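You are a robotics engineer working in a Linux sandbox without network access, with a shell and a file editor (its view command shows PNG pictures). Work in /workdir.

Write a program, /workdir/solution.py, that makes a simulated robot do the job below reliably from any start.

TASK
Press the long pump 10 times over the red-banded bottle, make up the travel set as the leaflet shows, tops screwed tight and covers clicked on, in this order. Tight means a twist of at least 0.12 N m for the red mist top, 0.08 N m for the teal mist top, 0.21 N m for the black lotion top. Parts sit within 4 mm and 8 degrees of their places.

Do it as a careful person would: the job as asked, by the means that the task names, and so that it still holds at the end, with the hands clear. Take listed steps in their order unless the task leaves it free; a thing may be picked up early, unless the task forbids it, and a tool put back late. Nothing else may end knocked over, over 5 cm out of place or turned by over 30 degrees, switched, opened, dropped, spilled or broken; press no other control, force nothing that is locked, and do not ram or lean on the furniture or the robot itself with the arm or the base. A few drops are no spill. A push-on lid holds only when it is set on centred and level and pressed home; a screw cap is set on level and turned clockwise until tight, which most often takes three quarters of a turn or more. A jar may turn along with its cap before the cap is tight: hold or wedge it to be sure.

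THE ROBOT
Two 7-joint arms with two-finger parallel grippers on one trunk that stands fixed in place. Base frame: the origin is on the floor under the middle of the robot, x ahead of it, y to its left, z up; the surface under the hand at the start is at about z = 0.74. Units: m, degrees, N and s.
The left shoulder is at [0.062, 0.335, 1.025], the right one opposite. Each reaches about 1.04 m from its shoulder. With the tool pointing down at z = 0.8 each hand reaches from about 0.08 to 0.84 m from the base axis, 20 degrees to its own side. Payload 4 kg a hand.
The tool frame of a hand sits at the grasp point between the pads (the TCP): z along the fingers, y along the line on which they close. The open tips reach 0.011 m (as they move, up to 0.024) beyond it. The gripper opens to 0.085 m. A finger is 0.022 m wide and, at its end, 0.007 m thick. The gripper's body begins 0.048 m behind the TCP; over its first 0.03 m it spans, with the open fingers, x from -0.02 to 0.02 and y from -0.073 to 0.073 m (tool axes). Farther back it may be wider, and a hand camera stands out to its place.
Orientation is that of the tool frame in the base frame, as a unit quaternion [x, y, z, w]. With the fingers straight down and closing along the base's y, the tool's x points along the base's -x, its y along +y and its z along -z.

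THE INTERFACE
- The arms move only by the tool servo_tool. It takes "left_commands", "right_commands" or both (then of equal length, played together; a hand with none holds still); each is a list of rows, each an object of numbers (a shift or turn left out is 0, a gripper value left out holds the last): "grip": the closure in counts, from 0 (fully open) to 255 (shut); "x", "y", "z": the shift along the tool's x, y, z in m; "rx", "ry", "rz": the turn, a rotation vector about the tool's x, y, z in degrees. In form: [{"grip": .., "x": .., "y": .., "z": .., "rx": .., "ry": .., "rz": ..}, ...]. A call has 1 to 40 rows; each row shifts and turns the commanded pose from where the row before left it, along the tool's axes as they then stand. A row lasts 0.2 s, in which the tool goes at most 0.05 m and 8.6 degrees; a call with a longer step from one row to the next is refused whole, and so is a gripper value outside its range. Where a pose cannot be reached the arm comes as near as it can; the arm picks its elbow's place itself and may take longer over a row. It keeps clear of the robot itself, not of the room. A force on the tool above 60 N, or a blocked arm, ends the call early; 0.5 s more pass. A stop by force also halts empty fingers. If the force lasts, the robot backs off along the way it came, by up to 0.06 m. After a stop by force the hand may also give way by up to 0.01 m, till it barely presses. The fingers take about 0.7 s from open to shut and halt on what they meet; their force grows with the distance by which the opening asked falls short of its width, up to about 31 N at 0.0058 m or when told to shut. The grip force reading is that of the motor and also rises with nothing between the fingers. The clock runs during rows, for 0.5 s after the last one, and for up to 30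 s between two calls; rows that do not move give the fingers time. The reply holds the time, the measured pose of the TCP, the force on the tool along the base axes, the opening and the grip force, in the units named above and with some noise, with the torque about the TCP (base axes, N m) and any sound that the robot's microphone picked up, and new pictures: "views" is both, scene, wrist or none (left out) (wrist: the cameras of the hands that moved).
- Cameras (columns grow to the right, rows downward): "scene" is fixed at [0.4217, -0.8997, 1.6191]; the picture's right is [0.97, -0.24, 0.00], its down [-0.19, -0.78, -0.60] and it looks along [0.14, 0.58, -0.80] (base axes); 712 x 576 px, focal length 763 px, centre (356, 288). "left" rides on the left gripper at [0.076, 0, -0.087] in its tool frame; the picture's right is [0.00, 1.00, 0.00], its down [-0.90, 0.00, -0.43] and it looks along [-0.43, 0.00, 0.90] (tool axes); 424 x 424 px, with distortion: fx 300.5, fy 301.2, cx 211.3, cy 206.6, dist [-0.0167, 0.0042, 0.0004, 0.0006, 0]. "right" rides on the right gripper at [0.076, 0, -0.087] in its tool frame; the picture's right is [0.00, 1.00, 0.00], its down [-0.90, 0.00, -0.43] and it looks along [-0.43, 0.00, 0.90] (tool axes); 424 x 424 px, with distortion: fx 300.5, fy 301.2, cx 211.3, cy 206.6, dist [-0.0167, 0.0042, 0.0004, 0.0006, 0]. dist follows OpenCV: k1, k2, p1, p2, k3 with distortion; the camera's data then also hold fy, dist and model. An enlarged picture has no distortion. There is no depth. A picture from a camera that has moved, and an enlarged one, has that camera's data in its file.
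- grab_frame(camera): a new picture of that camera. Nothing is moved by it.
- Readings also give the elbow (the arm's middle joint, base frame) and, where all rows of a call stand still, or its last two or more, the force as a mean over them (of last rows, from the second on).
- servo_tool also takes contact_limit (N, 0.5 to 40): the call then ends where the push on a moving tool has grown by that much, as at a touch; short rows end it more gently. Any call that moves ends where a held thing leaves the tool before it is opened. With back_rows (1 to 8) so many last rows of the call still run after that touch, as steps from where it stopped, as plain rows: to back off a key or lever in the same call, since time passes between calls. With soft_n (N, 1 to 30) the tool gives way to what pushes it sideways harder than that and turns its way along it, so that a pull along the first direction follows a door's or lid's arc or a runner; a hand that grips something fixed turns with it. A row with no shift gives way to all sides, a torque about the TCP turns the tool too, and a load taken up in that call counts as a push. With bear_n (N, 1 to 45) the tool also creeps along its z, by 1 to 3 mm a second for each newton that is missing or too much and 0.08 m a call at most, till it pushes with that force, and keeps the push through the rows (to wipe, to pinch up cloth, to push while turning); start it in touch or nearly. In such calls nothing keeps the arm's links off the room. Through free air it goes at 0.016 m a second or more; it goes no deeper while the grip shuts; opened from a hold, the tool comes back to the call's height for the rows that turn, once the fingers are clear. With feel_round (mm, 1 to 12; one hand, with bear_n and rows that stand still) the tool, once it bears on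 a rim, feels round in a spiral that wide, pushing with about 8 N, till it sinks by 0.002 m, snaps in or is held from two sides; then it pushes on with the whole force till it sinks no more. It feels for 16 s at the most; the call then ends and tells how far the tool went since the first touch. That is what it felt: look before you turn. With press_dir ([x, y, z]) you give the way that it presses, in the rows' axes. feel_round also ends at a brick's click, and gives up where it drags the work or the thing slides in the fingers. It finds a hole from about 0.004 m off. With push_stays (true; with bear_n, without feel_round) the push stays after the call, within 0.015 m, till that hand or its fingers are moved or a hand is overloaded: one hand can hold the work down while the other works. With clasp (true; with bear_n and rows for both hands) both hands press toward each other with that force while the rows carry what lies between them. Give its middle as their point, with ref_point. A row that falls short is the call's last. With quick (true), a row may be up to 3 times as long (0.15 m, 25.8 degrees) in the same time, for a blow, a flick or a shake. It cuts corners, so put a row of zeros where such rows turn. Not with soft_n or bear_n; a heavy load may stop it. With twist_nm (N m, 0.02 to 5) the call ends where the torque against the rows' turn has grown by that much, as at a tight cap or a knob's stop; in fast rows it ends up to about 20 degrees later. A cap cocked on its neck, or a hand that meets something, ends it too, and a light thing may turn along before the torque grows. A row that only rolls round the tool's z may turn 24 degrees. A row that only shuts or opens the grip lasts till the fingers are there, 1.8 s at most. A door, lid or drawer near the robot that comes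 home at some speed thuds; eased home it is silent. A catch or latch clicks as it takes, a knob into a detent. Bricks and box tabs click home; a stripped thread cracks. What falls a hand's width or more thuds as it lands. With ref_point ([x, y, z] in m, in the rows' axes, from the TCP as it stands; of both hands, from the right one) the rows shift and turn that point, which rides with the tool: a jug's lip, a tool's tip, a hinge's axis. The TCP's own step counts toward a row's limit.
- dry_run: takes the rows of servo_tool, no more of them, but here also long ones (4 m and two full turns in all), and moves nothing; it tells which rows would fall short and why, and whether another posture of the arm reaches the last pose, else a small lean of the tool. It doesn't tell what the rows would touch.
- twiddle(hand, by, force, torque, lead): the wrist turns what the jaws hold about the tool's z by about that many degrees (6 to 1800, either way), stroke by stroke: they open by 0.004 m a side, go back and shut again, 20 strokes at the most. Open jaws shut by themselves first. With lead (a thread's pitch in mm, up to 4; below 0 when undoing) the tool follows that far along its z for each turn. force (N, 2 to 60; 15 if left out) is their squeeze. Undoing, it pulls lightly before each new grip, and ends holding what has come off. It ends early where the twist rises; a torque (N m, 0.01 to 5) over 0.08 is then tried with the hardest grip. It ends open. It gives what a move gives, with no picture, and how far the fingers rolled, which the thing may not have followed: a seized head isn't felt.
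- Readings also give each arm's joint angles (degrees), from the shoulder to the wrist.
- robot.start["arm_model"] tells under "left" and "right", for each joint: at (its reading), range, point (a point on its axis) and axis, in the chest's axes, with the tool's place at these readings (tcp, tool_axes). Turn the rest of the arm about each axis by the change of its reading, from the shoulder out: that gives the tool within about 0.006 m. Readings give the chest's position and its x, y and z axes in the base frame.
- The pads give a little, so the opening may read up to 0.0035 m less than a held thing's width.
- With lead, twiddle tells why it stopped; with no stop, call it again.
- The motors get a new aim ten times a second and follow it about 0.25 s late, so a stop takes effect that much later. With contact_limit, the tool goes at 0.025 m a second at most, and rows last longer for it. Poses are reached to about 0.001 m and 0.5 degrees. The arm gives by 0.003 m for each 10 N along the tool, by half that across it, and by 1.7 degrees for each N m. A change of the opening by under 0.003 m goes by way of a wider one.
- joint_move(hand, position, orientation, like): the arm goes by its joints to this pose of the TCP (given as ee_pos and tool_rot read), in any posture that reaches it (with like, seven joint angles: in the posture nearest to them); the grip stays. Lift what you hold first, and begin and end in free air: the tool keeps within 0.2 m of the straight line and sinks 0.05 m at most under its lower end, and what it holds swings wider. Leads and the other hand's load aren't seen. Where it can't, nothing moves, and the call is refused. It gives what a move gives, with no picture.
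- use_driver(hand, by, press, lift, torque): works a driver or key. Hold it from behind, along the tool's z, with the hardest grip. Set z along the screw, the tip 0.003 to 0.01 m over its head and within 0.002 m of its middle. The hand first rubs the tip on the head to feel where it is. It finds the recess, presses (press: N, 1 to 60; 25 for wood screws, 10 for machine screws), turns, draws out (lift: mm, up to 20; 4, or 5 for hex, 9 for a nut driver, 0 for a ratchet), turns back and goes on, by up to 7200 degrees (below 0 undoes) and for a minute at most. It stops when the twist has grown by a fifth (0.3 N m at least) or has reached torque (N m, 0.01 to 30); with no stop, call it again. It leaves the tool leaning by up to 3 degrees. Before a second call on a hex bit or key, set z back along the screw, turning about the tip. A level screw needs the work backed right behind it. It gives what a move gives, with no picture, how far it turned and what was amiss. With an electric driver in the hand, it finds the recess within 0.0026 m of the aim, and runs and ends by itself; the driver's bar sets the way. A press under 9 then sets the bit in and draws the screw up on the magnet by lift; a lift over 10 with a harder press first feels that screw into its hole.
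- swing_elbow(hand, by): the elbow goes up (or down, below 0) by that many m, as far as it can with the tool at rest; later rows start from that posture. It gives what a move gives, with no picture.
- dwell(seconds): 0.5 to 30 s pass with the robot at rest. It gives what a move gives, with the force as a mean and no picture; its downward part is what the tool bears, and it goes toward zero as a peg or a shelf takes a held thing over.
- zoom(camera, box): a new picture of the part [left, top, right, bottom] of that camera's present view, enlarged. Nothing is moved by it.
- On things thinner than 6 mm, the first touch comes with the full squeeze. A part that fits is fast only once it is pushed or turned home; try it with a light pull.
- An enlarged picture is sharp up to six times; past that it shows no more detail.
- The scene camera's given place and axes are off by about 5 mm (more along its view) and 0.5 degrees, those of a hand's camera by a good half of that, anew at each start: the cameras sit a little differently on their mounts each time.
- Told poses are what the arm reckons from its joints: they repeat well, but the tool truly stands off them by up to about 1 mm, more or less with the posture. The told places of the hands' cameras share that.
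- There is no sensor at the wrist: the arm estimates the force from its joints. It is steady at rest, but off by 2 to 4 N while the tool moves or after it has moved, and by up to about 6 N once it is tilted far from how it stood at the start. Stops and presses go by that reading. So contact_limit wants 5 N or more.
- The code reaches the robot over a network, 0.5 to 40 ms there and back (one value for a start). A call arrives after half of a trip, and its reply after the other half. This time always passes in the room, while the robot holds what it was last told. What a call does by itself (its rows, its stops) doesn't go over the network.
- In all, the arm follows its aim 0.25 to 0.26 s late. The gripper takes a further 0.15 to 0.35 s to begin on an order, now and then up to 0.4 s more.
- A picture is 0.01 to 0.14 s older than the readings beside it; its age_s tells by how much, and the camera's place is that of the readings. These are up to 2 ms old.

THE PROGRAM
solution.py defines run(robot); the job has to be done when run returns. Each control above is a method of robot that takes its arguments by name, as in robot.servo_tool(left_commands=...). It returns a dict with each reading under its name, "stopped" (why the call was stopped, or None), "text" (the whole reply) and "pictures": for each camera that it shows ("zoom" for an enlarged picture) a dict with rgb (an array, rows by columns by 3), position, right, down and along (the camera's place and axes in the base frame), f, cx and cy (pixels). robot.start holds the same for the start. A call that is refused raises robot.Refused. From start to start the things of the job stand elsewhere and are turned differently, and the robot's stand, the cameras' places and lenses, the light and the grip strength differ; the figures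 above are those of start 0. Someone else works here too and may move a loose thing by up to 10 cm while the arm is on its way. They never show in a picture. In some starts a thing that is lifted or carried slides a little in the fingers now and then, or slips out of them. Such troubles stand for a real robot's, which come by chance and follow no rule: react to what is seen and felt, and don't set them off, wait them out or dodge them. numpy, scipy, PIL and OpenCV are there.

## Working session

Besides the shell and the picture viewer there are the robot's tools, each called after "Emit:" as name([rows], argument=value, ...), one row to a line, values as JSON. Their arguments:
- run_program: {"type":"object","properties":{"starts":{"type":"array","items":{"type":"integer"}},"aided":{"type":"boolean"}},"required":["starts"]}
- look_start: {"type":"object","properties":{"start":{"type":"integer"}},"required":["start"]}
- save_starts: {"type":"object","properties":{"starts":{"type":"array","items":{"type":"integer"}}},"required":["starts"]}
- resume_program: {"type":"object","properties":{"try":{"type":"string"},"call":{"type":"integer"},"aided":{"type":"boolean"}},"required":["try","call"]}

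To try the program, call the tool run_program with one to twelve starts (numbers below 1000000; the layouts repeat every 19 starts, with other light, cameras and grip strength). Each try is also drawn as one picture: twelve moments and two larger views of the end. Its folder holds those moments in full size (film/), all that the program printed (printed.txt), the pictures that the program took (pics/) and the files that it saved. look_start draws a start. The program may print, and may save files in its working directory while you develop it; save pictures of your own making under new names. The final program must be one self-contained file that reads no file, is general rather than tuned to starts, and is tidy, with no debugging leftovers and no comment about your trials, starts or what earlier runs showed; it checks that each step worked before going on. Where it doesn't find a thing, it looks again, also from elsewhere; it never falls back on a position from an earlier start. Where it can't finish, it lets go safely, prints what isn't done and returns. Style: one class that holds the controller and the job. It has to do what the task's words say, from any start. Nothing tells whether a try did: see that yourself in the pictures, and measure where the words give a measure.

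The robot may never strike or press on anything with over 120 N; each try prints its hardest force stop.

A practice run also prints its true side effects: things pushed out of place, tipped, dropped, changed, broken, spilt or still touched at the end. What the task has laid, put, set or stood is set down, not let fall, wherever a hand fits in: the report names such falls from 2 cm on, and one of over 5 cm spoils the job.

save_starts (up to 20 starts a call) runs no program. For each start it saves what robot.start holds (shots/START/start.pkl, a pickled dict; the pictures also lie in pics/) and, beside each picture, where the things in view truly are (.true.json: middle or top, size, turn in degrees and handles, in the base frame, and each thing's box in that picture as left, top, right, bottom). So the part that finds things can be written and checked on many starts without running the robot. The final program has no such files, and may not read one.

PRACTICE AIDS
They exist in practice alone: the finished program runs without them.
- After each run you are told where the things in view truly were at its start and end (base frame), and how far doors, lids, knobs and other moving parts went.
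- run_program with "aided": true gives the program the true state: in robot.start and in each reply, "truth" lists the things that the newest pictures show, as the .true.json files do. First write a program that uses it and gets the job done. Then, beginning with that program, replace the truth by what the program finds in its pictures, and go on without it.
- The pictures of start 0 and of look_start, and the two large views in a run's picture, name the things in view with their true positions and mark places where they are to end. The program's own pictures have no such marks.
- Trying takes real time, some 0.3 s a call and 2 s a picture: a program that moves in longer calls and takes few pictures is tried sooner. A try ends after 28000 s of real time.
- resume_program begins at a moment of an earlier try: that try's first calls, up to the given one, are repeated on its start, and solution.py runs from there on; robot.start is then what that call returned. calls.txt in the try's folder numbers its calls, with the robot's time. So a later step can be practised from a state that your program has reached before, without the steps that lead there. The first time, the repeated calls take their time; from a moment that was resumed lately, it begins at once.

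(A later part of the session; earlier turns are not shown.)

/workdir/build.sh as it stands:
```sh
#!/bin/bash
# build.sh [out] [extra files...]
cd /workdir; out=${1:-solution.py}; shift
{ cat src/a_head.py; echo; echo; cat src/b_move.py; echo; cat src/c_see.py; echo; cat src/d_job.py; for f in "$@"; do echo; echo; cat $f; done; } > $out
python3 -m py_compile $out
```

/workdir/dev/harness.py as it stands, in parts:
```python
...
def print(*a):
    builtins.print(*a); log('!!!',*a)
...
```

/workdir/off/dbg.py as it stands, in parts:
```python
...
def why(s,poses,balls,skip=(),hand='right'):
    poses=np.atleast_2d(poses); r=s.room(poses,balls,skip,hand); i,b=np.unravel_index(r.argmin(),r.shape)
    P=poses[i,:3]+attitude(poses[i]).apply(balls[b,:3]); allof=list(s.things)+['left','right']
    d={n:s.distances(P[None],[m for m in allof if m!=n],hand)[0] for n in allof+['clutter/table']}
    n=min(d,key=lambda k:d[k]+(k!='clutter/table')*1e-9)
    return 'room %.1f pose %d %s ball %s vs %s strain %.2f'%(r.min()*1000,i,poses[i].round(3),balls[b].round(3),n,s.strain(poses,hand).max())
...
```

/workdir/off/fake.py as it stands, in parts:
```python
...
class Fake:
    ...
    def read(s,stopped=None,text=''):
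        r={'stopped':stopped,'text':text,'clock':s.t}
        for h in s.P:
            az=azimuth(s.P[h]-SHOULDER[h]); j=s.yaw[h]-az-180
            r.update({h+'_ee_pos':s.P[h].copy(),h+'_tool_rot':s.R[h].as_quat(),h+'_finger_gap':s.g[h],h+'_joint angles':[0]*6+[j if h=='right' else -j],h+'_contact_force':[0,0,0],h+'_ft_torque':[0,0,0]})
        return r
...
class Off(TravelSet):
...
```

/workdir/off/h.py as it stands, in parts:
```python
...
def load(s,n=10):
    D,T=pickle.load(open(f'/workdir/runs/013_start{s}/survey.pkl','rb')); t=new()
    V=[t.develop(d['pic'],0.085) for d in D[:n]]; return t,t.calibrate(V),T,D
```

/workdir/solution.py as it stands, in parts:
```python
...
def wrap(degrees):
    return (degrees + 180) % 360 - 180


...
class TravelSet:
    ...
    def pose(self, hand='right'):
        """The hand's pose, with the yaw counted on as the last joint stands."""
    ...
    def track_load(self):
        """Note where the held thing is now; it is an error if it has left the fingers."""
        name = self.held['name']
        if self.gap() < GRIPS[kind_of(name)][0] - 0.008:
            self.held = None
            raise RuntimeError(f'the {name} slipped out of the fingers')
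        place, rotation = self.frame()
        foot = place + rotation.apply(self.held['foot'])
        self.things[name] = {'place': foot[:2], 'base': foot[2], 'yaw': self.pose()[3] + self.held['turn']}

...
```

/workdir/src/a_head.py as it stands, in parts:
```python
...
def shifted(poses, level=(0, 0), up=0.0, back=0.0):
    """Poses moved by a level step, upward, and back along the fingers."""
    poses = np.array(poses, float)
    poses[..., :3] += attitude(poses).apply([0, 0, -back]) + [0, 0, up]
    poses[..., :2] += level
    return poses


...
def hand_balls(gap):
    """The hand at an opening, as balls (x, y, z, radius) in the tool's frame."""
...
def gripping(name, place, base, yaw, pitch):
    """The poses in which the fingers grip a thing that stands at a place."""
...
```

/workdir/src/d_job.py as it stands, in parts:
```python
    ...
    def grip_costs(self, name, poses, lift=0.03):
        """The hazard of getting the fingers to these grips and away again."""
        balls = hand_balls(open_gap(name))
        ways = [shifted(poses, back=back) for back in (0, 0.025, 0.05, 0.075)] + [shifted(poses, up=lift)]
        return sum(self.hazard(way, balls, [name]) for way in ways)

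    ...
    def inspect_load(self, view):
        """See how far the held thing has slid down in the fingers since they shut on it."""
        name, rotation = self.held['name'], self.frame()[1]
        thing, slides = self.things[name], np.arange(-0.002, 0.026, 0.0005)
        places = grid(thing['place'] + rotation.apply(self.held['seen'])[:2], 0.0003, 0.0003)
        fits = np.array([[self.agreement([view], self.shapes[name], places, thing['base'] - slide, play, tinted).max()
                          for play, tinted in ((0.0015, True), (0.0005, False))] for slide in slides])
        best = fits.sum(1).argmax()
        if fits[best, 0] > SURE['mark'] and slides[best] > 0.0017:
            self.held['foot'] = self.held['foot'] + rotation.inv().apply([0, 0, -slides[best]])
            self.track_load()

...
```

```bash
cd /workdir && ls off runs/019_start16 | head -60 && cat off/h.py off/fake.py && cat off/dbg.py | head -50
```

```text
off:
__pycache__
cache0.pkl
cache1.pkl
cache2.pkl
cache3.pkl
cache4.pkl
cache5.pkl
cache6.pkl
cache7.pkl
cache8.pkl
cache9.pkl
cal.py
cal2.py
cal3.py
col.py
cover.py
crop.py
dbg.py
det.py
dims.py
edge.py
fake.py
fp.py
h.py
map.py
prog.py
t1.py
t2.py
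t3.py
t4.py
t5.py
t6.py
t7.py
t8.py
v.py
x0.pkl
x12.pkl
x4.pkl
y0.pkl
y1.pkl
y2.pkl
y3.pkl
y4.pkl
y5.pkl
y6.pkl
y7.pkl
y8.pkl
y9.pkl

runs/019_start16:
calls.txt
film
film.png
log.txt
pics
printed.txt
solution.py
state07.pkl
state08.pkl
import pickle,time,sys,subprocess,glob,os
subprocess.run(['/workdir/build.sh','off/prog.py'])
exec(open('/workdir/off/prog.py').read())
np.set_printoptions(precision=4,suppress=True,linewidth=200)
sys.path.insert(0,'/workdir')
class _R: start={}
def new(): return TravelSet(_R())
NAMES={'red bottle':'red-banded bottle','teal bottle':'teal-banded bottle','black bottle':'black-banded bottle','jar':'balm jar','red cover':'red cover','teal cover':'teal cover','red top':'red mist top','teal top':'teal mist top','black top':'black lotion top','caddy':'bamboo caddy','pump':'round sanitiser bottle'}
def load(s,n=10):
    D,T=pickle.load(open(f'/workdir/runs/013_start{s}/survey.pkl','rb')); t=new()
    V=[t.develop(d['pic'],0.085) for d in D[:n]]; return t,t.calibrate(V),T,D
from h import *
import traceback
class Refused(Exception): pass
class Fake:
    Refused=Refused
    def __init__(s,pose):
        s.P={'right':np.array(pose[:3],float),'left':np.array([.4,.4,1.15])}; s.R={'right':attitude(pose),'left':attitude([0,0,0,90,0])}
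        s.yaw={'right':pose[3],'left':90.}; s.g={'right':.085,'left':.085}; s.t=0; s.calls=0; s.pics=0; s.job=None; s.turned=0; s.start=s.read()
    def read(s,stopped=None,text=''):
        r={'stopped':stopped,'text':text,'clock':s.t}
        for h in s.P:
            az=azimuth(s.P[h]-SHOULDER[h]); j=s.yaw[h]-az-180
            r.update({h+'_ee_pos':s.P[h].copy(),h+'_tool_rot':s.R[h].as_quat(),h+'_finger_gap':s.g[h],h+'_joint angles':[0]*6+[j if h=='right' else -j],h+'_contact_force':[0,0,0],h+'_ft_torque':[0,0,0]})
        return r
    def dry_run(s,**k):
        s.calls+=1; return {'text':'ok'}
    def joint_move(s,hand,position,orientation,like):
        s.P[hand]=np.array(position); s.R[hand]=Rotation.from_quat(orientation); s.yaw[hand]=90; s.t+=8; return s.read()
    def dwell(s,seconds): s.t+=seconds; return s.read()
    def servo_tool(s,left_commands=None,right_commands=None,**k):
        h='left' if left_commands else 'right'; s.calls+=1; s.t+=0.5; job=s.job
        for row in left_commands or right_commands:
            d=np.array([row.get(a,0) for a in 'xyz']); w=np.array([row.get('r'+a,0) for a in 'xyz'])
            assert np.linalg.norm(d)<0.05 and (np.linalg.norm(w)<8.6 or (np.linalg.norm(w)<24 and abs(w[:2]).max()<1e-9)),row
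            s.P[h]=s.P[h]+s.R[h].apply(d); s.R[h]=s.R[h]*Rotation.from_rotvec(w,degrees=True)
            s.yaw[h]+=wrap(azimuth(s.R[h].apply([0,1,0]))-90-s.yaw[h]); s.t+=max(0.2,np.linalg.norm(d)/0.025 if 'contact_limit' in k else 0)
            if 'grip' in row:
                s.g[h]=np.interp(row['grip'],[0,80,160,200,255],[.085,.0583,.0312,.0184,0]); s.t+=0.6*(len(row)==1)
                tip=s.P[h]+s.R[h].apply([0,0,0.012])
                for n,t in job.things.items():
                    if kind_of(n) in GRIPS and np.linalg.norm(tip[:2]-t['place'])<0.016 and 0<tip[2]-t['base']-GRIPS[kind_of(n)][3]<0.032: s.g[h]=max(s.g[h],GRIPS[kind_of(n)][0])
            if 'twist_nm' in k:
                s.turned+=abs(w[2])
                if s.turned>540: s.turned=0; return s.read('twist')
        return s.read(text='click')
class Off(TravelSet):
    def look(s): s.robot.pics+=1; s.robot.t+=0.7; return {}
    def spot(s,*a): return True
    def sharpen(s,views,shape,place,base): return place.copy(),1
    def inspect_load(s,v): pass
    def find_spout(s,v,p): return s.things['pump']['yaw'],1
    def lower(s,place,base,**k):
        s.move([s.carrying(place,base,s.pose()[3])],step=0.004,contact_limit=6); return 0
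    def nudge(s,shift,*a,**k):
        if s.title.startswith('fill') and not s.held and s.gap()<0.002 and abs(shift[2])>0.003:
            s.robot.t+=1.2; z=s.robot.P['right'][2]
            if shift[2]<-0.02: s.robot.P['right'][2]-=0.028
            if shift[2]>0.02: s.robot.P['right'][2]+=0.028
            s.now.update(s.robot.read()); return
        return super().nudge(shift,*a,**k)
    def fetch(s,name,*a):
        super().fetch(name,*a); p=s.pose(); s.notes.append('%s y%.0f p%.0f'%(name[0]+name.split()[-1][0],p[3],p[4]))
    def release(s,**k):
        if not k: s.notes[-1]+='>%.0f'%s.pose()[3]
        super().release(**k)
    def glide(s,path,hand='right',**k):
        balls=hand_balls(s.gap(hand))
        if k.get('step') in (0.025,0.04) and 'gap' in k:
            if s.held and hand=='right': balls=np.vstack([balls,s.load_balls()])
            r=s.room(densify([s.pose(hand),*path],0.005,2),balls,hand=hand).min()
            if r<0.005: s.notes.append('[room %.0f]'%(r*1000))
        super().glide(path,hand,**k)
    def work_spot(s):
        r=super().work_spot(); s.notes.append('spot %s %d way %d'%(r[0].round(2),r[1],r[2])); return r
    def steps(s):
        def w(t,f):
            def g(): s.title=t; f()
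            return g
        return [(t,w(t,f)) for t,f in super().steps()[1:]]
def trial(state,pose):
    f=Fake(pose); j=Off(f); f.job=j; j.__dict__.update(state); j.notes=[]; t0=time.time()
    try: j.work()
    except Exception: print(traceback.format_exc())
    print('  ',' | '.join(j.notes)); print('   sim %.0f s, %d calls, %d pics, cpu %.0f'%(f.t,f.calls,f.pics,time.time()-t0)); return j
if __name__=='__main__':
    for s in sys.argv[1:]:
        state,T,pose,q=pickle.load(open(glob.glob(f'/workdir/runs/*_start{s}/after.pkl')[-1],'rb')); print(s); trial(state,pose)
from fake import *
def why(s,poses,balls,skip=(),hand='right'):
    poses=np.atleast_2d(poses); r=s.room(poses,balls,skip,hand); i,b=np.unravel_index(r.argmin(),r.shape)
    P=poses[i,:3]+attitude(poses[i]).apply(balls[b,:3]); allof=list(s.things)+['left','right']
    d={n:s.distances(P[None],[m for m in allof if m!=n],hand)[0] for n in allof+['clutter/table']}
    n=min(d,key=lambda k:d[k]+(k!='clutter/table')*1e-9)
    return 'room %.1f pose %d %s ball %s vs %s strain %.2f'%(r.min()*1000,i,poses[i].round(3),balls[b].round(3),n,s.strain(poses,hand).max())
g0=Off.glide
def glide(s,path,hand='right',**k):
    balls=hand_balls(s.gap(hand))
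    if 'gap' in k:
        if s.held and hand=='right': balls=np.vstack([balls,s.load_balls()])
        P=densify([s.pose(hand),*path],0.005,2)
        if s.room(P,balls,hand=hand).min()<0.005: print('    tight:',s.title,len(P),why(s,P,balls,hand=hand))
    TravelSet.glide(s,path,hand,**k)
Off.glide=glide
def route(s,goal,hand,gap):
    r=TravelSet.route(s,goal,hand,gap)
    if r is None:
        balls=hand_balls(max(s.gap(hand),gap or 0))
        if s.held and hand=='right': balls=np.vstack([balls,s.load_balls()])
        print('    no route:',s.title,'FROM',why(s,s.pose(hand),balls,hand=hand),'\n        TO',why(s,goal,balls,hand=hand))
    return r
Off.route=route
if __name__=='__main__':
    for s in sys.argv[1:]:
        state,T,pose,q=pickle.load(open(glob.glob(f'/workdir/runs/*_start{s}/after.pkl')[-1],'rb')); print(s); trial(state,pose)
```

```bash
cd /workdir && cat > off/q.py <<'E'
from dbg import *
n,st=pickle.load(open('runs/019_start16/state14.pkl','rb'))
f=Fake([0.4484,-0.369,0.96,154,-10]); j=Off(f); f.job=j; j.__dict__.update(st)
name='black top'; top=j.things[name]; print(top, j.things['black bottle'], j.things['teal top'])
poses = gripping(name, top['place'], top['base'], top['yaw'] + 180 * np.arange(-3, 4), 0)
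print(poses, j.grip_costs(name,poses))
for p in poses: print(why(j,p,hand_balls(0.035),[name]))
for p in poses: print(why(j,shifted(p,up=0.07),hand_balls(0.085),[]))
E
PYTHONPATH=$PYTHONPATH:off python3 off/q.py
```

```text
{'place': array([ 0.4868, -0.3688]), 'base': np.float64(0.8269413933174883), 'yaw': np.float64(-690.0153709303036)} {'place': array([ 0.4868, -0.3688]), 'base': np.float64(0.7471413933174883), 'yaw': np.float64(-40.202799988357754)} {'place': array([ 0.4446, -0.3934]), 'base': np.float64(0.8269413933174883), 'yaw': np.float64(-730.5721562441031)}
[[    0.4868    -0.3688     0.8531 -1230.0154     0.    ]
 [    0.4868    -0.3688     0.8531 -1050.0154     0.    ]
 [    0.4868    -0.3688     0.8531  -870.0154     0.    ]
 [    0.4868    -0.3688     0.8531  -690.0154     0.    ]
 [    0.4868    -0.3688     0.8531  -510.0154     0.    ]
 [    0.4868    -0.3688     0.8531  -330.0154     0.    ]
 [    0.4868    -0.3688     0.8531  -150.0154     0.    ]] [inf inf inf inf inf inf inf]
room 8.3 pose 0 [    0.487    -0.369     0.853 -1230.015     0.   ] ball [-0.008 -0.021  0.02   0.004] vs black top strain 31.39
room 8.3 pose 0 [    0.487    -0.369     0.853 -1050.015     0.   ] ball [-0.008 -0.021  0.02   0.004] vs black top strain 26.89
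room 8.3 pose 0 [   0.487   -0.369    0.853 -870.015    0.   ] ball [-0.008 -0.021  0.02   0.004] vs black top strain 22.39
room 8.3 pose 0 [   0.487   -0.369    0.853 -690.015    0.   ] ball [-0.008 -0.021  0.02   0.004] vs black top strain 17.89
room 8.3 pose 0 [   0.487   -0.369    0.853 -510.015    0.   ] ball [-0.008 -0.021  0.02   0.004] vs black top strain 13.39
room 8.3 pose 0 [   0.487   -0.369    0.853 -330.015    0.   ] ball [-0.008 -0.021  0.02   0.004] vs black top strain 8.89
room 8.3 pose 0 [   0.487   -0.369    0.853 -150.015    0.   ] ball [-0.008 -0.021  0.02   0.004] vs black top strain 4.39
room 40.0 pose 0 [    0.487    -0.369     0.923 -1230.015     0.   ] ball [ 0.    0.   -0.31  0.06] vs clutter/table strain 31.39
room 40.0 pose 0 [    0.487    -0.369     0.923 -1050.015     0.   ] ball [ 0.    0.   -0.31  0.06] vs clutter/table strain 26.89
room 40.0 pose 0 [   0.487   -0.369    0.923 -870.015    0.   ] ball [ 0.    0.   -0.31  0.06] vs clutter/table strain 22.39
room 40.0 pose 0 [   0.487   -0.369    0.923 -690.015    0.   ] ball [ 0.    0.   -0.31  0.06] vs clutter/table strain 17.89
room 40.0 pose 0 [   0.487   -0.369    0.923 -510.015    0.   ] ball [ 0.    0.   -0.31  0.06] vs clutter/table strain 13.39
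room 40.0 pose 0 [   0.487   -0.369    0.923 -330.015    0.   ] ball [ 0.    0.   -0.31  0.06] vs clutter/table strain 8.89
room 40.0 pose 0 [   0.487   -0.369    0.923 -150.015    0.   ] ball [ 0.    0.   -0.31  0.06] vs clutter/table strain 4.39
```

```bash
cd /workdir && cat > ed.py <<'E'
def sub(f,a,b,n=1):
    p='/workdir/src/'+f+'.py' if '/' not in f else f
    s=open(p).read(); assert s.count(a)>=1,('missing',a); assert n!=1 or s.count(a)==1,('many',a,s.count(a)); open(p,'w').write(s.replace(a,b))
def between(f,a,b,new):
    p='/workdir/src/'+f+'.py' if '/' not in f else f
    s=open(p).read(); i=s.index(a); j=s.index(b,i+1) if b else len(s); open(p,'w').write(s[:i]+new+s[j:])
E
python3 - <<'E'
from ed import *
sub('b_move',"'yaw': self.pose()[3] + self.held['turn']}","'yaw': wrap(self.pose()[3] + self.held['turn'])}")
sub('d_job',"slides[best] > 0.0017","slides[best] > 0.0027")
E
./build.sh solution.py dev/harness.py
```

```text
(no output)
```

Emit:
run_program(starts=[0,1,2,3,4,5,6,7,8,9,10,11], aided=true)

```text
start 0: the program crashed; ended at 29 s after 23 calls; force stops 0; side effects: none; picture: runs/020_start0/film.png
truly, at the start (base frame, m): long pump middle [0.697, -0.552, 0.94], slid to -0.0 (shut 0.0, open 0.02); red-banded bottle middle [0.561, -0.416, 0.785], turned 106.0 degrees; bamboo caddy middle [0.522, -0.209, 0.755], turned -113.0 degrees; teal-banded bottle middle [0.558, -0.612, 0.785], turned -61.0 degrees; black-banded bottle middle [0.49, -0.431, 0.785], turned 143.0 degrees; balm jar middle [0.697, -0.321, 0.762], turned -174.0 degrees; red mist top middle [0.75, -0.197, 0.794], turned 175.0 degrees; red cover middle [0.631, -0.186, 0.754], turned -5.0 degrees; teal mist top middle [0.746, -0.245, 0.794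], turned 175.0 degrees; teal cover middle [0.657, -0.123, 0.754], turned -5.0 degrees; black lotion top middle [0.755, -0.149, 0.793], turned 175.0 degrees; long-spouted pump top middle [0.704, -0.565, 0.829], turned -152.0 degrees; round sanitiser bottle middle [0.704, -0.565, 0.819], turned -152.0 degrees
truly, at the end (base frame, m): long pump middle [0.697, -0.552, 0.94], slid to -0.0 (shut 0.0, open 0.02); red-banded bottle middle [0.561, -0.416, 0.785], turned 106.0 degrees; bamboo caddy middle [0.522, -0.209, 0.755], turned -113.0 degrees; teal-banded bottle middle [0.558, -0.612, 0.785], turned -61.0 degrees; black-banded bottle middle [0.49, -0.431, 0.785], turned 143.0 degrees; balm jar middle [0.697, -0.321, 0.762], turned -174.0 degrees; red mist top middle [0.75, -0.197, 0.794], turned 175.0 degrees; red cover middle [0.631, -0.186, 0.754], turned -5.0 degrees; teal mist top middle [0.746, -0.245, 0.794], turned 175.0 degrees; teal cover middle [0.657, -0.123, 0.754], turned -5.0 degrees; black lotion top middle [0.755, -0.149, 0.793], turned 175.0 degrees; long-spouted pump top middle [0.704, -0.565, 0.829], turned -152.0 degrees; teal mist button middle [0.746, -0.245, 0.851], slid to -0.0 (shut 0.0, open 0.005); round sanitiser bottle middle [0.704, -0.565, 0.819], turned -152.0 degrees; travel set leaflet middle [0.93, -0.289, 0.873], turned -86.0 degrees; drying stand middle [0.75, -0.197, 0.78], turned -95.0 degrees
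truly, parts that move: long pump slides from 0 (shut) to 20 (open) mm: -0 at the start, -0 to -0 on the way, -0 at the end; teal mist button slides from 0 (shut) to 5 (open) mm: -0 at the start, -0 to -0 on the way, -0 at the end; red mist button slides from 0 (shut) to 5 (open) mm: -0 at the start, -0 to -0 on the way, -0 at the end; black lotion pump slides from 0 (shut) to 6 (open) mm: -0 at the start, -0 to -0 on the way, -0 at the end
Traceback (most recent call last):
  File "solution.py", line 1396, in run
    try: job.work()
         ~~~~~~~~^^
  File "solution.py", line 1280, in work
    step()
    ~~~~^^
  File "solution.py", line 1386, in go
    try: step()
         ~~~~^^
  File "solution.py", line 987, in survey
    self.spot(name, views, WORK_MIDDLE, WORK_HALF)
    ~~~~~~~~~^^^^^^^^^^^^^^^^^^^^^^^^^^^^^^^^^^^^^
  File "solution.py", line 1353, in spot
    s.fits=[]; ok=super().spot(name,views,centre,half); log('    spot',ok,'fit %.2f'%max(s.fits or [0]),s.err(name) or name); return ok
                  ~~~~~~~~~~~~^^^^^^^^^^^^^^^^^^^^^^^^
  File "solution.py", line 721, in spot
    shapes = [self.shapes[name]] + [self.shapes['neck']] * (kind == 'bottle' and np.max(half) < 0.02)
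                                   ~~~~~~~~~~~~~~~~~~~~~~^~~~~~~~~~~~~~~~~~~~~~~~~~~~~~~~~~~~~~~~~~~~
TypeError: can't multiply sequence by non-int of type 'numpy.bool'

start 1: the program crashed; ended at 33 s after 23 calls; force stops 0; side effects: none; picture: runs/020_start1/film.png
truly, at the start (base frame, m): long pump middle [0.685, -0.608, 0.94], slid to -0.0 (shut 0.0, open 0.02); red-banded bottle middle [0.459, -0.363, 0.785], turned -103.0 degrees; bamboo caddy middle [0.65, -0.434, 0.755], turned 153.0 degrees; teal-banded bottle middle [0.409, -0.696, 0.785], turned 130.0 degrees; black-banded bottle middle [0.512, -0.671, 0.785], turned -158.0 degrees; balm jar middle [0.719, -0.11, 0.762], turned -166.0 degrees; red mist top middle [0.662, -0.257, 0.794], turned 174.0 degrees; red cover middle [0.543, -0.244, 0.754], turned -6.0 degrees; teal mist top middle [0.657, -0.304, 0.794], turned 174.0 degrees; teal cover middle [0.569, -0.181, 0.754], turned -6.0 degrees; black lotion top middle [0.667, -0.209, 0.793], turned 174.0 degrees; teal mist button middle [0.657, -0.304, 0.851], slid to -0.0 (shut 0.0, open 0.005); blue arcade button middle [0.52, -0.075, 0.754], turned 0.0 degrees; red arcade button middle [0.52, -0.015, 0.754], turned 0.0 degrees; red mist button middle [0.662, -0.257, 0.851], slid to -0.0 (shut 0.0, open 0.005); long-spouted pump top middle [0.692, -0.62, 0.829], turned -149.0 degrees
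truly, at the end (base frame, m): long pump middle [0.685, -0.608, 0.94], slid to -0.0 (shut 0.0, open 0.02); red-banded bottle middle [0.459, -0.363, 0.785], turned -103.0 degrees; bamboo caddy middle [0.65, -0.434, 0.755], turned 153.0 degrees; teal-banded bottle middle [0.409, -0.696, 0.785], turned 130.0 degrees; black-banded bottle middle [0.512, -0.671, 0.785], turned -158.0 degrees; balm jar middle [0.719, -0.11, 0.762], turned -166.0 degrees; red mist top middle [0.662, -0.257, 0.794], turned 174.0 degrees; red cover middle [0.543, -0.244, 0.754], turned -6.0 degrees; teal mist top middle [0.657, -0.304, 0.794], turned 174.0 degrees; teal cover middle [0.569, -0.181, 0.754], turned -6.0 degrees; black lotion top middle [0.667, -0.209, 0.793], turned 174.0 degrees; teal mist button middle [0.657, -0.304, 0.851], slid to -0.0 (shut 0.0, open 0.005); red mist button middle [0.662, -0.257, 0.851], slid to -0.0 (shut 0.0, open 0.005); long-spouted pump top middle [0.692, -0.62, 0.829], turned -149.0 degrees; black lotion pump middle [0.662, -0.208, 0.851], slid to -0.0 (shut 0.0, open 0.006); travel set leaflet middle [0.885, -0.331, 0.873], turned -91.0 degrees
truly, parts that move: long pump slides from 0 (shut) to 20 (open) mm: -0 at the start, -0 to -0 on the way, -0 at the end; teal mist button slides from 0 (shut) to 5 (open) mm: -0 at the start, -0 to -0 on the way, -0 at the end; red mist button slides from 0 (shut) to 5 (open) mm: -0 at the start, -0 to -0 on the way, -0 at the end; black lotion pump slides from 0 (shut) to 6 (open) mm: -0 at the start, -0 to -0 on the way, -0 at the end
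Traceback (most recent call last):
  File "solution.py", line 1396, in run
    try: job.work()
         ~~~~~~~~^^
  File "solution.py", line 1280, in work
    step()
    ~~~~^^
  File "solution.py", line 1386, in go
    try: step()
         ~~~~^^
  File "solution.py", line 987, in survey
    self.spot(name, views, WORK_MIDDLE, WORK_HALF)
    ~~~~~~~~~^^^^^^^^^^^^^^^^^^^^^^^^^^^^^^^^^^^^^
  File "solution.py", line 1353, in spot
    s.fits=[]; ok=super().spot(name,views,centre,half); log('    spot',ok,'fit %.2f'%max(s.fits or [0]),s.err(name) or name); return ok
                  ~~~~~~~~~~~~^^^^^^^^^^^^^^^^^^^^^^^^
  File "solution.py", line 721, in spot
    shapes = [self.shapes[name]] + [self.shapes['neck']] * (kind == 'bottle' and np.max(half) < 0.02)
                                   ~~~~~~~~~~~~~~~~~~~~~~^~~~~~~~~~~~~~~~~~~~~~~~~~~~~~~~~~~~~~~~~~~~
TypeError: can't multiply sequence by non-int of type 'numpy.bool'

start 2: the program crashed; ended at 34 s after 23 calls; force stops 0; side effects: none; picture: runs/020_start2/film.png
truly, at the start (base frame, m): long pump middle [0.684, -0.553, 0.94], slid to -0.0 (shut 0.0, open 0.02); red-banded bottle middle [0.51, -0.68, 0.785], turned -37.0 degrees; bamboo caddy middle [0.514, -0.453, 0.755], turned -71.0 degrees; teal-banded bottle middle [0.655, -0.399, 0.785], turned 55.0 degrees; black-banded bottle middle [0.509, -0.194, 0.785], turned 45.0 degrees; balm jar middle [0.732, -0.438, 0.762], turned 174.0 degrees; red mist top middle [0.679, -0.193, 0.794], turned 179.0 degrees; red cover middle [0.559, -0.19, 0.754], turned -1.0 degrees; teal mist top middle [0.678, -0.241, 0.794], turned 179.0 degrees; teal cover middle [0.581, -0.125, 0.754], turned -1.0 degrees; black lotion top middle [0.68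, -0.145, 0.793], turned 179.0 degrees; black lotion pump middle [0.675, -0.145, 0.851], slid to -0.0 (shut 0.0, open 0.006); red mist button middle [0.679, -0.193, 0.851], slid to -0.0 (shut 0.0, open 0.005); red arcade button middle [0.52, -0.015, 0.754], turned 0.0 degrees; blue arcade button middle [0.52, -0.075, 0.754], turned 0.0 degrees; red arcade button middle [0.58, -0.015, 0.754], turned 0.0 degrees
truly, at the end (base frame, m): long pump middle [0.684, -0.553, 0.94], slid to -0.0 (shut 0.0, open 0.02); red-banded bottle middle [0.51, -0.68, 0.785], turned -37.0 degrees; bamboo caddy middle [0.514, -0.453, 0.755], turned -71.0 degrees; teal-banded bottle middle [0.655, -0.399, 0.785], turned 55.0 degrees; black-banded bottle middle [0.509, -0.194, 0.785], turned 45.0 degrees; balm jar middle [0.732, -0.438, 0.762], turned 174.0 degrees; red mist top middle [0.679, -0.193, 0.794], turned 179.0 degrees; red cover middle [0.559, -0.19, 0.754], turned -1.0 degrees; teal mist top middle [0.678, -0.241, 0.794], turned 179.0 degrees; teal cover middle [0.581, -0.125, 0.754], turned -1.0 degrees; black lotion top middle [0.68, -0.145, 0.793], turned 179.0 degrees; long-spouted pump top middle [0.687, -0.566, 0.829], turned -170.0 degrees; teal mist button middle [0.678, -0.241, 0.851], slid to -0.0 (shut 0.0, open 0.005); round sanitiser bottle middle [0.687, -0.566, 0.819], turned -170.0 degrees; red mist button middle [0.679, -0.193, 0.851], slid to -0.0 (shut 0.0, open 0.005); travel set leaflet middle [0.893, -0.422, 0.873], turned -92.0 degrees
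truly, parts that move: long pump slides from 0 (shut) to 20 (open) mm: -0 at the start, -0 to -0 on the way, -0 at the end; black lotion pump slides from 0 (shut) to 6 (open) mm: -0 at the start, -0 to -0 on the way, -0 at the end; red mist button slides from 0 (shut) to 5 (open) mm: -0 at the start, -0 to -0 on the way, -0 at the end; teal mist button slides from 0 (shut) to 5 (open) mm: -0 at the start, -0 to -0 on the way, -0 at the end
Traceback (most recent call last):
  File "solution.py", line 1396, in run
    try: job.work()
         ~~~~~~~~^^
  File "solution.py", line 1280, in work
    step()
    ~~~~^^
  File "solution.py", line 1386, in go
    try: step()
         ~~~~^^
  File "solution.py", line 987, in survey
    self.spot(name, views, WORK_MIDDLE, WORK_HALF)
    ~~~~~~~~~^^^^^^^^^^^^^^^^^^^^^^^^^^^^^^^^^^^^^
  File "solution.py", line 1353, in spot
    s.fits=[]; ok=super().spot(name,views,centre,half); log('    spot',ok,'fit %.2f'%max(s.fits or [0]),s.err(name) or name); return ok
                  ~~~~~~~~~~~~^^^^^^^^^^^^^^^^^^^^^^^^
  File "solution.py", line 721, in spot
    shapes = [self.shapes[name]] + [self.shapes['neck']] * (kind == 'bottle' and np.max(half) < 0.02)
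                                   ~~~~~~~~~~~~~~~~~~~~~~^~~~~~~~~~~~~~~~~~~~~~~~~~~~~~~~~~~~~~~~~~~~
TypeError: can't multiply sequence by non-int of type 'numpy.bool'

start 3: the program crashed; ended at 35 s after 23 calls; force stops 0; side effects: none; picture: runs/020_start3/film.png
truly, at the start (base frame, m): long pump middle [0.791, -0.545, 0.94], slid to -0.0 (shut 0.0, open 0.02); red-banded bottle middle [0.478, -0.535, 0.785], turned -136.0 degrees; bamboo caddy middle [0.612, -0.342, 0.755], turned -97.0 degrees; teal-banded bottle middle [0.464, -0.384, 0.785], turned 33.0 degrees; black-banded bottle middle [0.66, -0.548, 0.785], turned 119.0 degrees; balm jar middle [0.574, -0.562, 0.762], turned -30.0 degrees; red mist top middle [0.724, -0.175, 0.794], turned 179.0 degrees; red cover middle [0.604, -0.172, 0.754], turned -1.0 degrees; teal mist top middle [0.723, -0.223, 0.794], turned 179.0 degrees; teal cover middle [0.626, -0.108, 0.754], turned -1.0 degrees; black lotion top middle [0.725, -0.127, 0.793], turned 179.0 degrees; black lotion pump middle [0.72, -0.127, 0.851], slid to -0.0 (shut 0.0, open 0.006); blue arcade button middle [0.57, -0.025, 0.754], turned 0.0 degrees; red arcade button middle [0.57, 0.035, 0.754], turned 0.0 degrees; red mist button middle [0.724, -0.175, 0.851], slid to -0.0 (shut 0.0, open 0.005); yellow arcade button middle [0.63, -0.025, 0.754], turned 0.0 degrees
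truly, at the end (base frame, m): long pump middle [0.791, -0.545, 0.94], slid to -0.0 (shut 0.0, open 0.02); red-banded bottle middle [0.478, -0.535, 0.785], turned -136.0 degrees; bamboo caddy middle [0.612, -0.342, 0.755], turned -97.0 degrees; teal-banded bottle middle [0.464, -0.384, 0.785], turned 33.0 degrees; black-banded bottle middle [0.66, -0.548, 0.785], turned 119.0 degrees; balm jar middle [0.574, -0.562, 0.762], turned -30.0 degrees; red mist top middle [0.724, -0.175, 0.794], turned 179.0 degrees; red cover middle [0.604, -0.172, 0.754], turned -1.0 degrees; teal mist top middle [0.723, -0.223, 0.794], turned 179.0 degrees; teal cover middle [0.626, -0.108, 0.754], turned -1.0 degrees; black lotion top middle [0.725, -0.127, 0.793], turned 179.0 degrees; long-spouted pump top middle [0.803, -0.552, 0.829], turned -119.0 degrees; teal mist button middle [0.723, -0.223, 0.851], slid to -0.0 (shut 0.0, open 0.005); round sanitiser bottle middle [0.803, -0.552, 0.819], turned -119.0 degrees; red mist button middle [0.724, -0.175, 0.851], slid to -0.0 (shut 0.0, open 0.005); black lotion pump middle [0.72, -0.127, 0.851], slid to -0.0 (shut 0.0, open 0.006)
truly, parts that move: long pump slides from 0 (shut) to 20 (open) mm: -0 at the start, -0 to -0 on the way, -0 at the end; black lotion pump slides from 0 (shut) to 6 (open) mm: -0 at the start, -0 to -0 on the way, -0 at the end; red mist button slides from 0 (shut) to 5 (open) mm: -0 at the start, -0 to -0 on the way, -0 at the end; teal mist button slides from 0 (shut) to 5 (open) mm: -0 at the start, -0 to -0 on the way, -0 at the end
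Traceback (most recent call last):
  File "solution.py", line 1396, in run
    try: job.work()
         ~~~~~~~~^^
  File "solution.py", line 1280, in work
    step()
    ~~~~^^
  File "solution.py", line 1386, in go
    try: step()
         ~~~~^^
  File "solution.py", line 987, in survey
    self.spot(name, views, WORK_MIDDLE, WORK_HALF)
    ~~~~~~~~~^^^^^^^^^^^^^^^^^^^^^^^^^^^^^^^^^^^^^
  File "solution.py", line 1353, in spot
    s.fits=[]; ok=super().spot(name,views,centre,half); log('    spot',ok,'fit %.2f'%max(s.fits or [0]),s.err(name) or name); return ok
                  ~~~~~~~~~~~~^^^^^^^^^^^^^^^^^^^^^^^^
  File "solution.py", line 721, in spot
    shapes = [self.shapes[name]] + [self.shapes['neck']] * (kind == 'bottle' and np.max(half) < 0.02)
                                   ~~~~~~~~~~~~~~~~~~~~~~^~~~~~~~~~~~~~~~~~~~~~~~~~~~~~~~~~~~~~~~~~~~
TypeError: can't multiply sequence by non-int of type 'numpy.bool'

start 4: the program crashed; ended at 33 s after 23 calls; force stops 0; side effects: none; picture: runs/020_start4/film.png
truly, at the start (base frame, m): long pump middle [0.773, -0.634, 0.94], slid to -0.0 (shut 0.0, open 0.02); red-banded bottle middle [0.666, -0.559, 0.785], turned -178.0 degrees; bamboo caddy middle [0.58, -0.372, 0.755], turned -141.0 degrees; teal-banded bottle middle [0.588, -0.581, 0.785], turned 97.0 degrees; black-banded bottle middle [0.803, -0.462, 0.785], turned -35.0 degrees; balm jar middle [0.784, -0.334, 0.762], turned 177.0 degrees; red mist top middle [0.75, -0.187, 0.794], turned -176.0 degrees; red cover middle [0.63, -0.196, 0.754], turned 4.0 degrees; teal mist top middle [0.753, -0.235, 0.794], turned -176.0 degrees; teal cover middle [0.646, -0.129, 0.754], turned 4.0 degrees; black lotion top middle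 [0.747, -0.139, 0.793], turned -176.0 degrees
truly, at the end (base frame, m): long pump middle [0.773, -0.634, 0.94], slid to -0.0 (shut 0.0, open 0.02); red-banded bottle middle [0.666, -0.559, 0.785], turned -178.0 degrees; bamboo caddy middle [0.58, -0.372, 0.755], turned -141.0 degrees; teal-banded bottle middle [0.588, -0.581, 0.785], turned 97.0 degrees; black-banded bottle middle [0.803, -0.462, 0.785], turned -35.0 degrees; balm jar middle [0.784, -0.334, 0.762], turned 177.0 degrees; red mist top middle [0.75, -0.187, 0.794], turned -176.0 degrees; red cover middle [0.63, -0.196, 0.754], turned 4.0 degrees; teal mist top middle [0.753, -0.235, 0.794], turned -176.0 degrees; teal cover middle [0.646, -0.129, 0.754], turned 4.0 degrees; black lotion top middle [0.747, -0.139, 0.793], turned -176.0 degrees; teal mist button middle [0.753, -0.235, 0.851], slid to -0.0 (shut 0.0, open 0.005); long-spouted pump top middle [0.778, -0.647, 0.829], turned -158.0 degrees; red mist button middle [0.75, -0.187, 0.851], slid to -0.0 (shut 0.0, open 0.005); round sanitiser bottle middle [0.778, -0.647, 0.819], turned -158.0 degrees; black lotion pump middle [0.741, -0.14, 0.851], slid to -0.0 (shut 0.0, open 0.006)
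truly, parts that move: long pump slides from 0 (shut) to 20 (open) mm: -0 at the start, -0 to -0 on the way, -0 at the end; teal mist button slides from 0 (shut) to 5 (open) mm: -0 at the start, -0 to -0 on the way, -0 at the end; red mist button slides from 0 (shut) to 5 (open) mm: -0 at the start, -0 to -0 on the way, -0 at the end; black lotion pump slides from 0 (shut) to 6 (open) mm: -0 at the start, -0 to -0 on the way, -0 at the end
Traceback (most recent call last):
  File "solution.py", line 1396, in run
    try: job.work()
         ~~~~~~~~^^
  File "solution.py", line 1280, in work
    step()
    ~~~~^^
  File "solution.py", line 1386, in go
    try: step()
         ~~~~^^
  File "solution.py", line 987, in survey
    self.spot(name, views, WORK_MIDDLE, WORK_HALF)
    ~~~~~~~~~^^^^^^^^^^^^^^^^^^^^^^^^^^^^^^^^^^^^^
  File "solution.py", line 1353, in spot
    s.fits=[]; ok=super().spot(name,views,centre,half); log('    spot',ok,'fit %.2f'%max(s.fits or [0]),s.err(name) or name); return ok
                  ~~~~~~~~~~~~^^^^^^^^^^^^^^^^^^^^^^^^
  File "solution.py", line 721, in spot
    shapes = [self.shapes[name]] + [self.shapes['neck']] * (kind == 'bottle' and np.max(half) < 0.02)
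                                   ~~~~~~~~~~~~~~~~~~~~~~^~~~~~~~~~~~~~~~~~~~~~~~~~~~~~~~~~~~~~~~~~~~
TypeError: can't multiply sequence by non-int of type 'numpy.bool'

start 5: the program crashed; ended at 32 s after 23 calls; force stops 0; side effects: none; picture: runs/020_start5/film.png
truly, at the start (base frame, m): long pump middle [0.645, -0.552, 0.94], slid to -0.0 (shut 0.0, open 0.02); red-banded bottle middle [0.454, -0.372, 0.785], turned -16.0 degrees; bamboo caddy middle [0.613, -0.394, 0.755], turned -178.0 degrees; teal-banded bottle middle [0.378, -0.336, 0.785], turned 157.0 degrees; black-banded bottle middle [0.309, -0.534, 0.785], turned 4.0 degrees; balm jar middle [0.538, -0.568, 0.762], turned -5.0 degrees; red mist top middle [0.569, -0.24, 0.794], turned 172.0 degrees; red cover middle [0.45, -0.224, 0.754], turned -8.0 degrees; teal mist top middle [0.562, -0.287, 0.794], turned 172.0 degrees; teal cover middle [0.479, -0.162, 0.754], turned -8.0 degrees; black lotion top middle [0.575, -0.192, 0.793], turned 172.0 degrees; long-spouted pump top middle [0.645, -0.567, 0.829], turned -179.0 degrees; teal mist button middle [0.562, -0.287, 0.851], slid to -0.0 (shut 0.0, open 0.005); red mist button middle [0.569, -0.24, 0.851], slid to -0.0 (shut 0.0, open 0.005); round sanitiser bottle middle [0.645, -0.567, 0.819], turned -179.0 degrees; black lotion pump middle [0.57, -0.192, 0.851], slid to -0.0 (shut 0.0, open 0.006)
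truly, at the end (base frame, m): long pump middle [0.645, -0.552, 0.94], slid to -0.0 (shut 0.0, open 0.02); red-banded bottle middle [0.454, -0.372, 0.785], turned -16.0 degrees; bamboo caddy middle [0.613, -0.394, 0.755], turned -178.0 degrees; teal-banded bottle middle [0.378, -0.336, 0.785], turned 157.0 degrees; balm jar middle [0.538, -0.568, 0.762], turned -5.0 degrees; red mist top middle [0.569, -0.24, 0.794], turned 172.0 degrees; red cover middle [0.45, -0.224, 0.754], turned -8.0 degrees; teal mist top middle [0.562, -0.287, 0.794], turned 172.0 degrees; teal cover middle [0.479, -0.162, 0.754], turned -8.0 degrees; black lotion top middle [0.575, -0.192, 0.793], turned 172.0 degrees; long-spouted pump top middle [0.645, -0.567, 0.829], turned -179.0 degrees; teal mist button middle [0.562, -0.287, 0.851], slid to -0.0 (shut 0.0, open 0.005); round sanitiser bottle middle [0.645, -0.567, 0.819], turned -179.0 degrees; red mist button middle [0.569, -0.24, 0.851], slid to -0.0 (shut 0.0, open 0.005); black lotion pump middle [0.57, -0.192, 0.851], slid to -0.0 (shut 0.0, open 0.006); travel set leaflet middle [0.891, -0.275, 0.873], turned -94.0 degrees
truly, parts that move: long pump slides from 0 (shut) to 20 (open) mm: -0 at the start, -0 to -0 on the way, -0 at the end; teal mist button slides from 0 (shut) to 5 (open) mm: -0 at the start, -0 to -0 on the way, -0 at the end; red mist button slides from 0 (shut) to 5 (open) mm: -0 at the start, -0 to -0 on the way, -0 at the end; black lotion pump slides from 0 (shut) to 6 (open) mm: -0 at the start, -0 to -0 on the way, -0 at the end
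Traceback (most recent call last):
  File "solution.py", line 1396, in run
    try: job.work()
         ~~~~~~~~^^
  File "solution.py", line 1280, in work
    step()
    ~~~~^^
  File "solution.py", line 1386, in go
    try: step()
         ~~~~^^
  File "solution.py", line 987, in survey
    self.spot(name, views, WORK_MIDDLE, WORK_HALF)
    ~~~~~~~~~^^^^^^^^^^^^^^^^^^^^^^^^^^^^^^^^^^^^^
  File "solution.py", line 1353, in spot
    s.fits=[]; ok=super().spot(name,views,centre,half); log('    spot',ok,'fit %.2f'%max(s.fits or [0]),s.err(name) or name); return ok
                  ~~~~~~~~~~~~^^^^^^^^^^^^^^^^^^^^^^^^
  File "solution.py", line 721, in spot
    shapes = [self.shapes[name]] + [self.shapes['neck']] * (kind == 'bottle' and np.max(half) < 0.02)
                                   ~~~~~~~~~~~~~~~~~~~~~~^~~~~~~~~~~~~~~~~~~~~~~~~~~~~~~~~~~~~~~~~~~~
TypeError: can't multiply sequence by non-int of type 'numpy.bool'

start 6: the program ran to its end; ended at 109 s after 84 calls; force stops 0; side effects: none; picture: runs/020_start6/film.png
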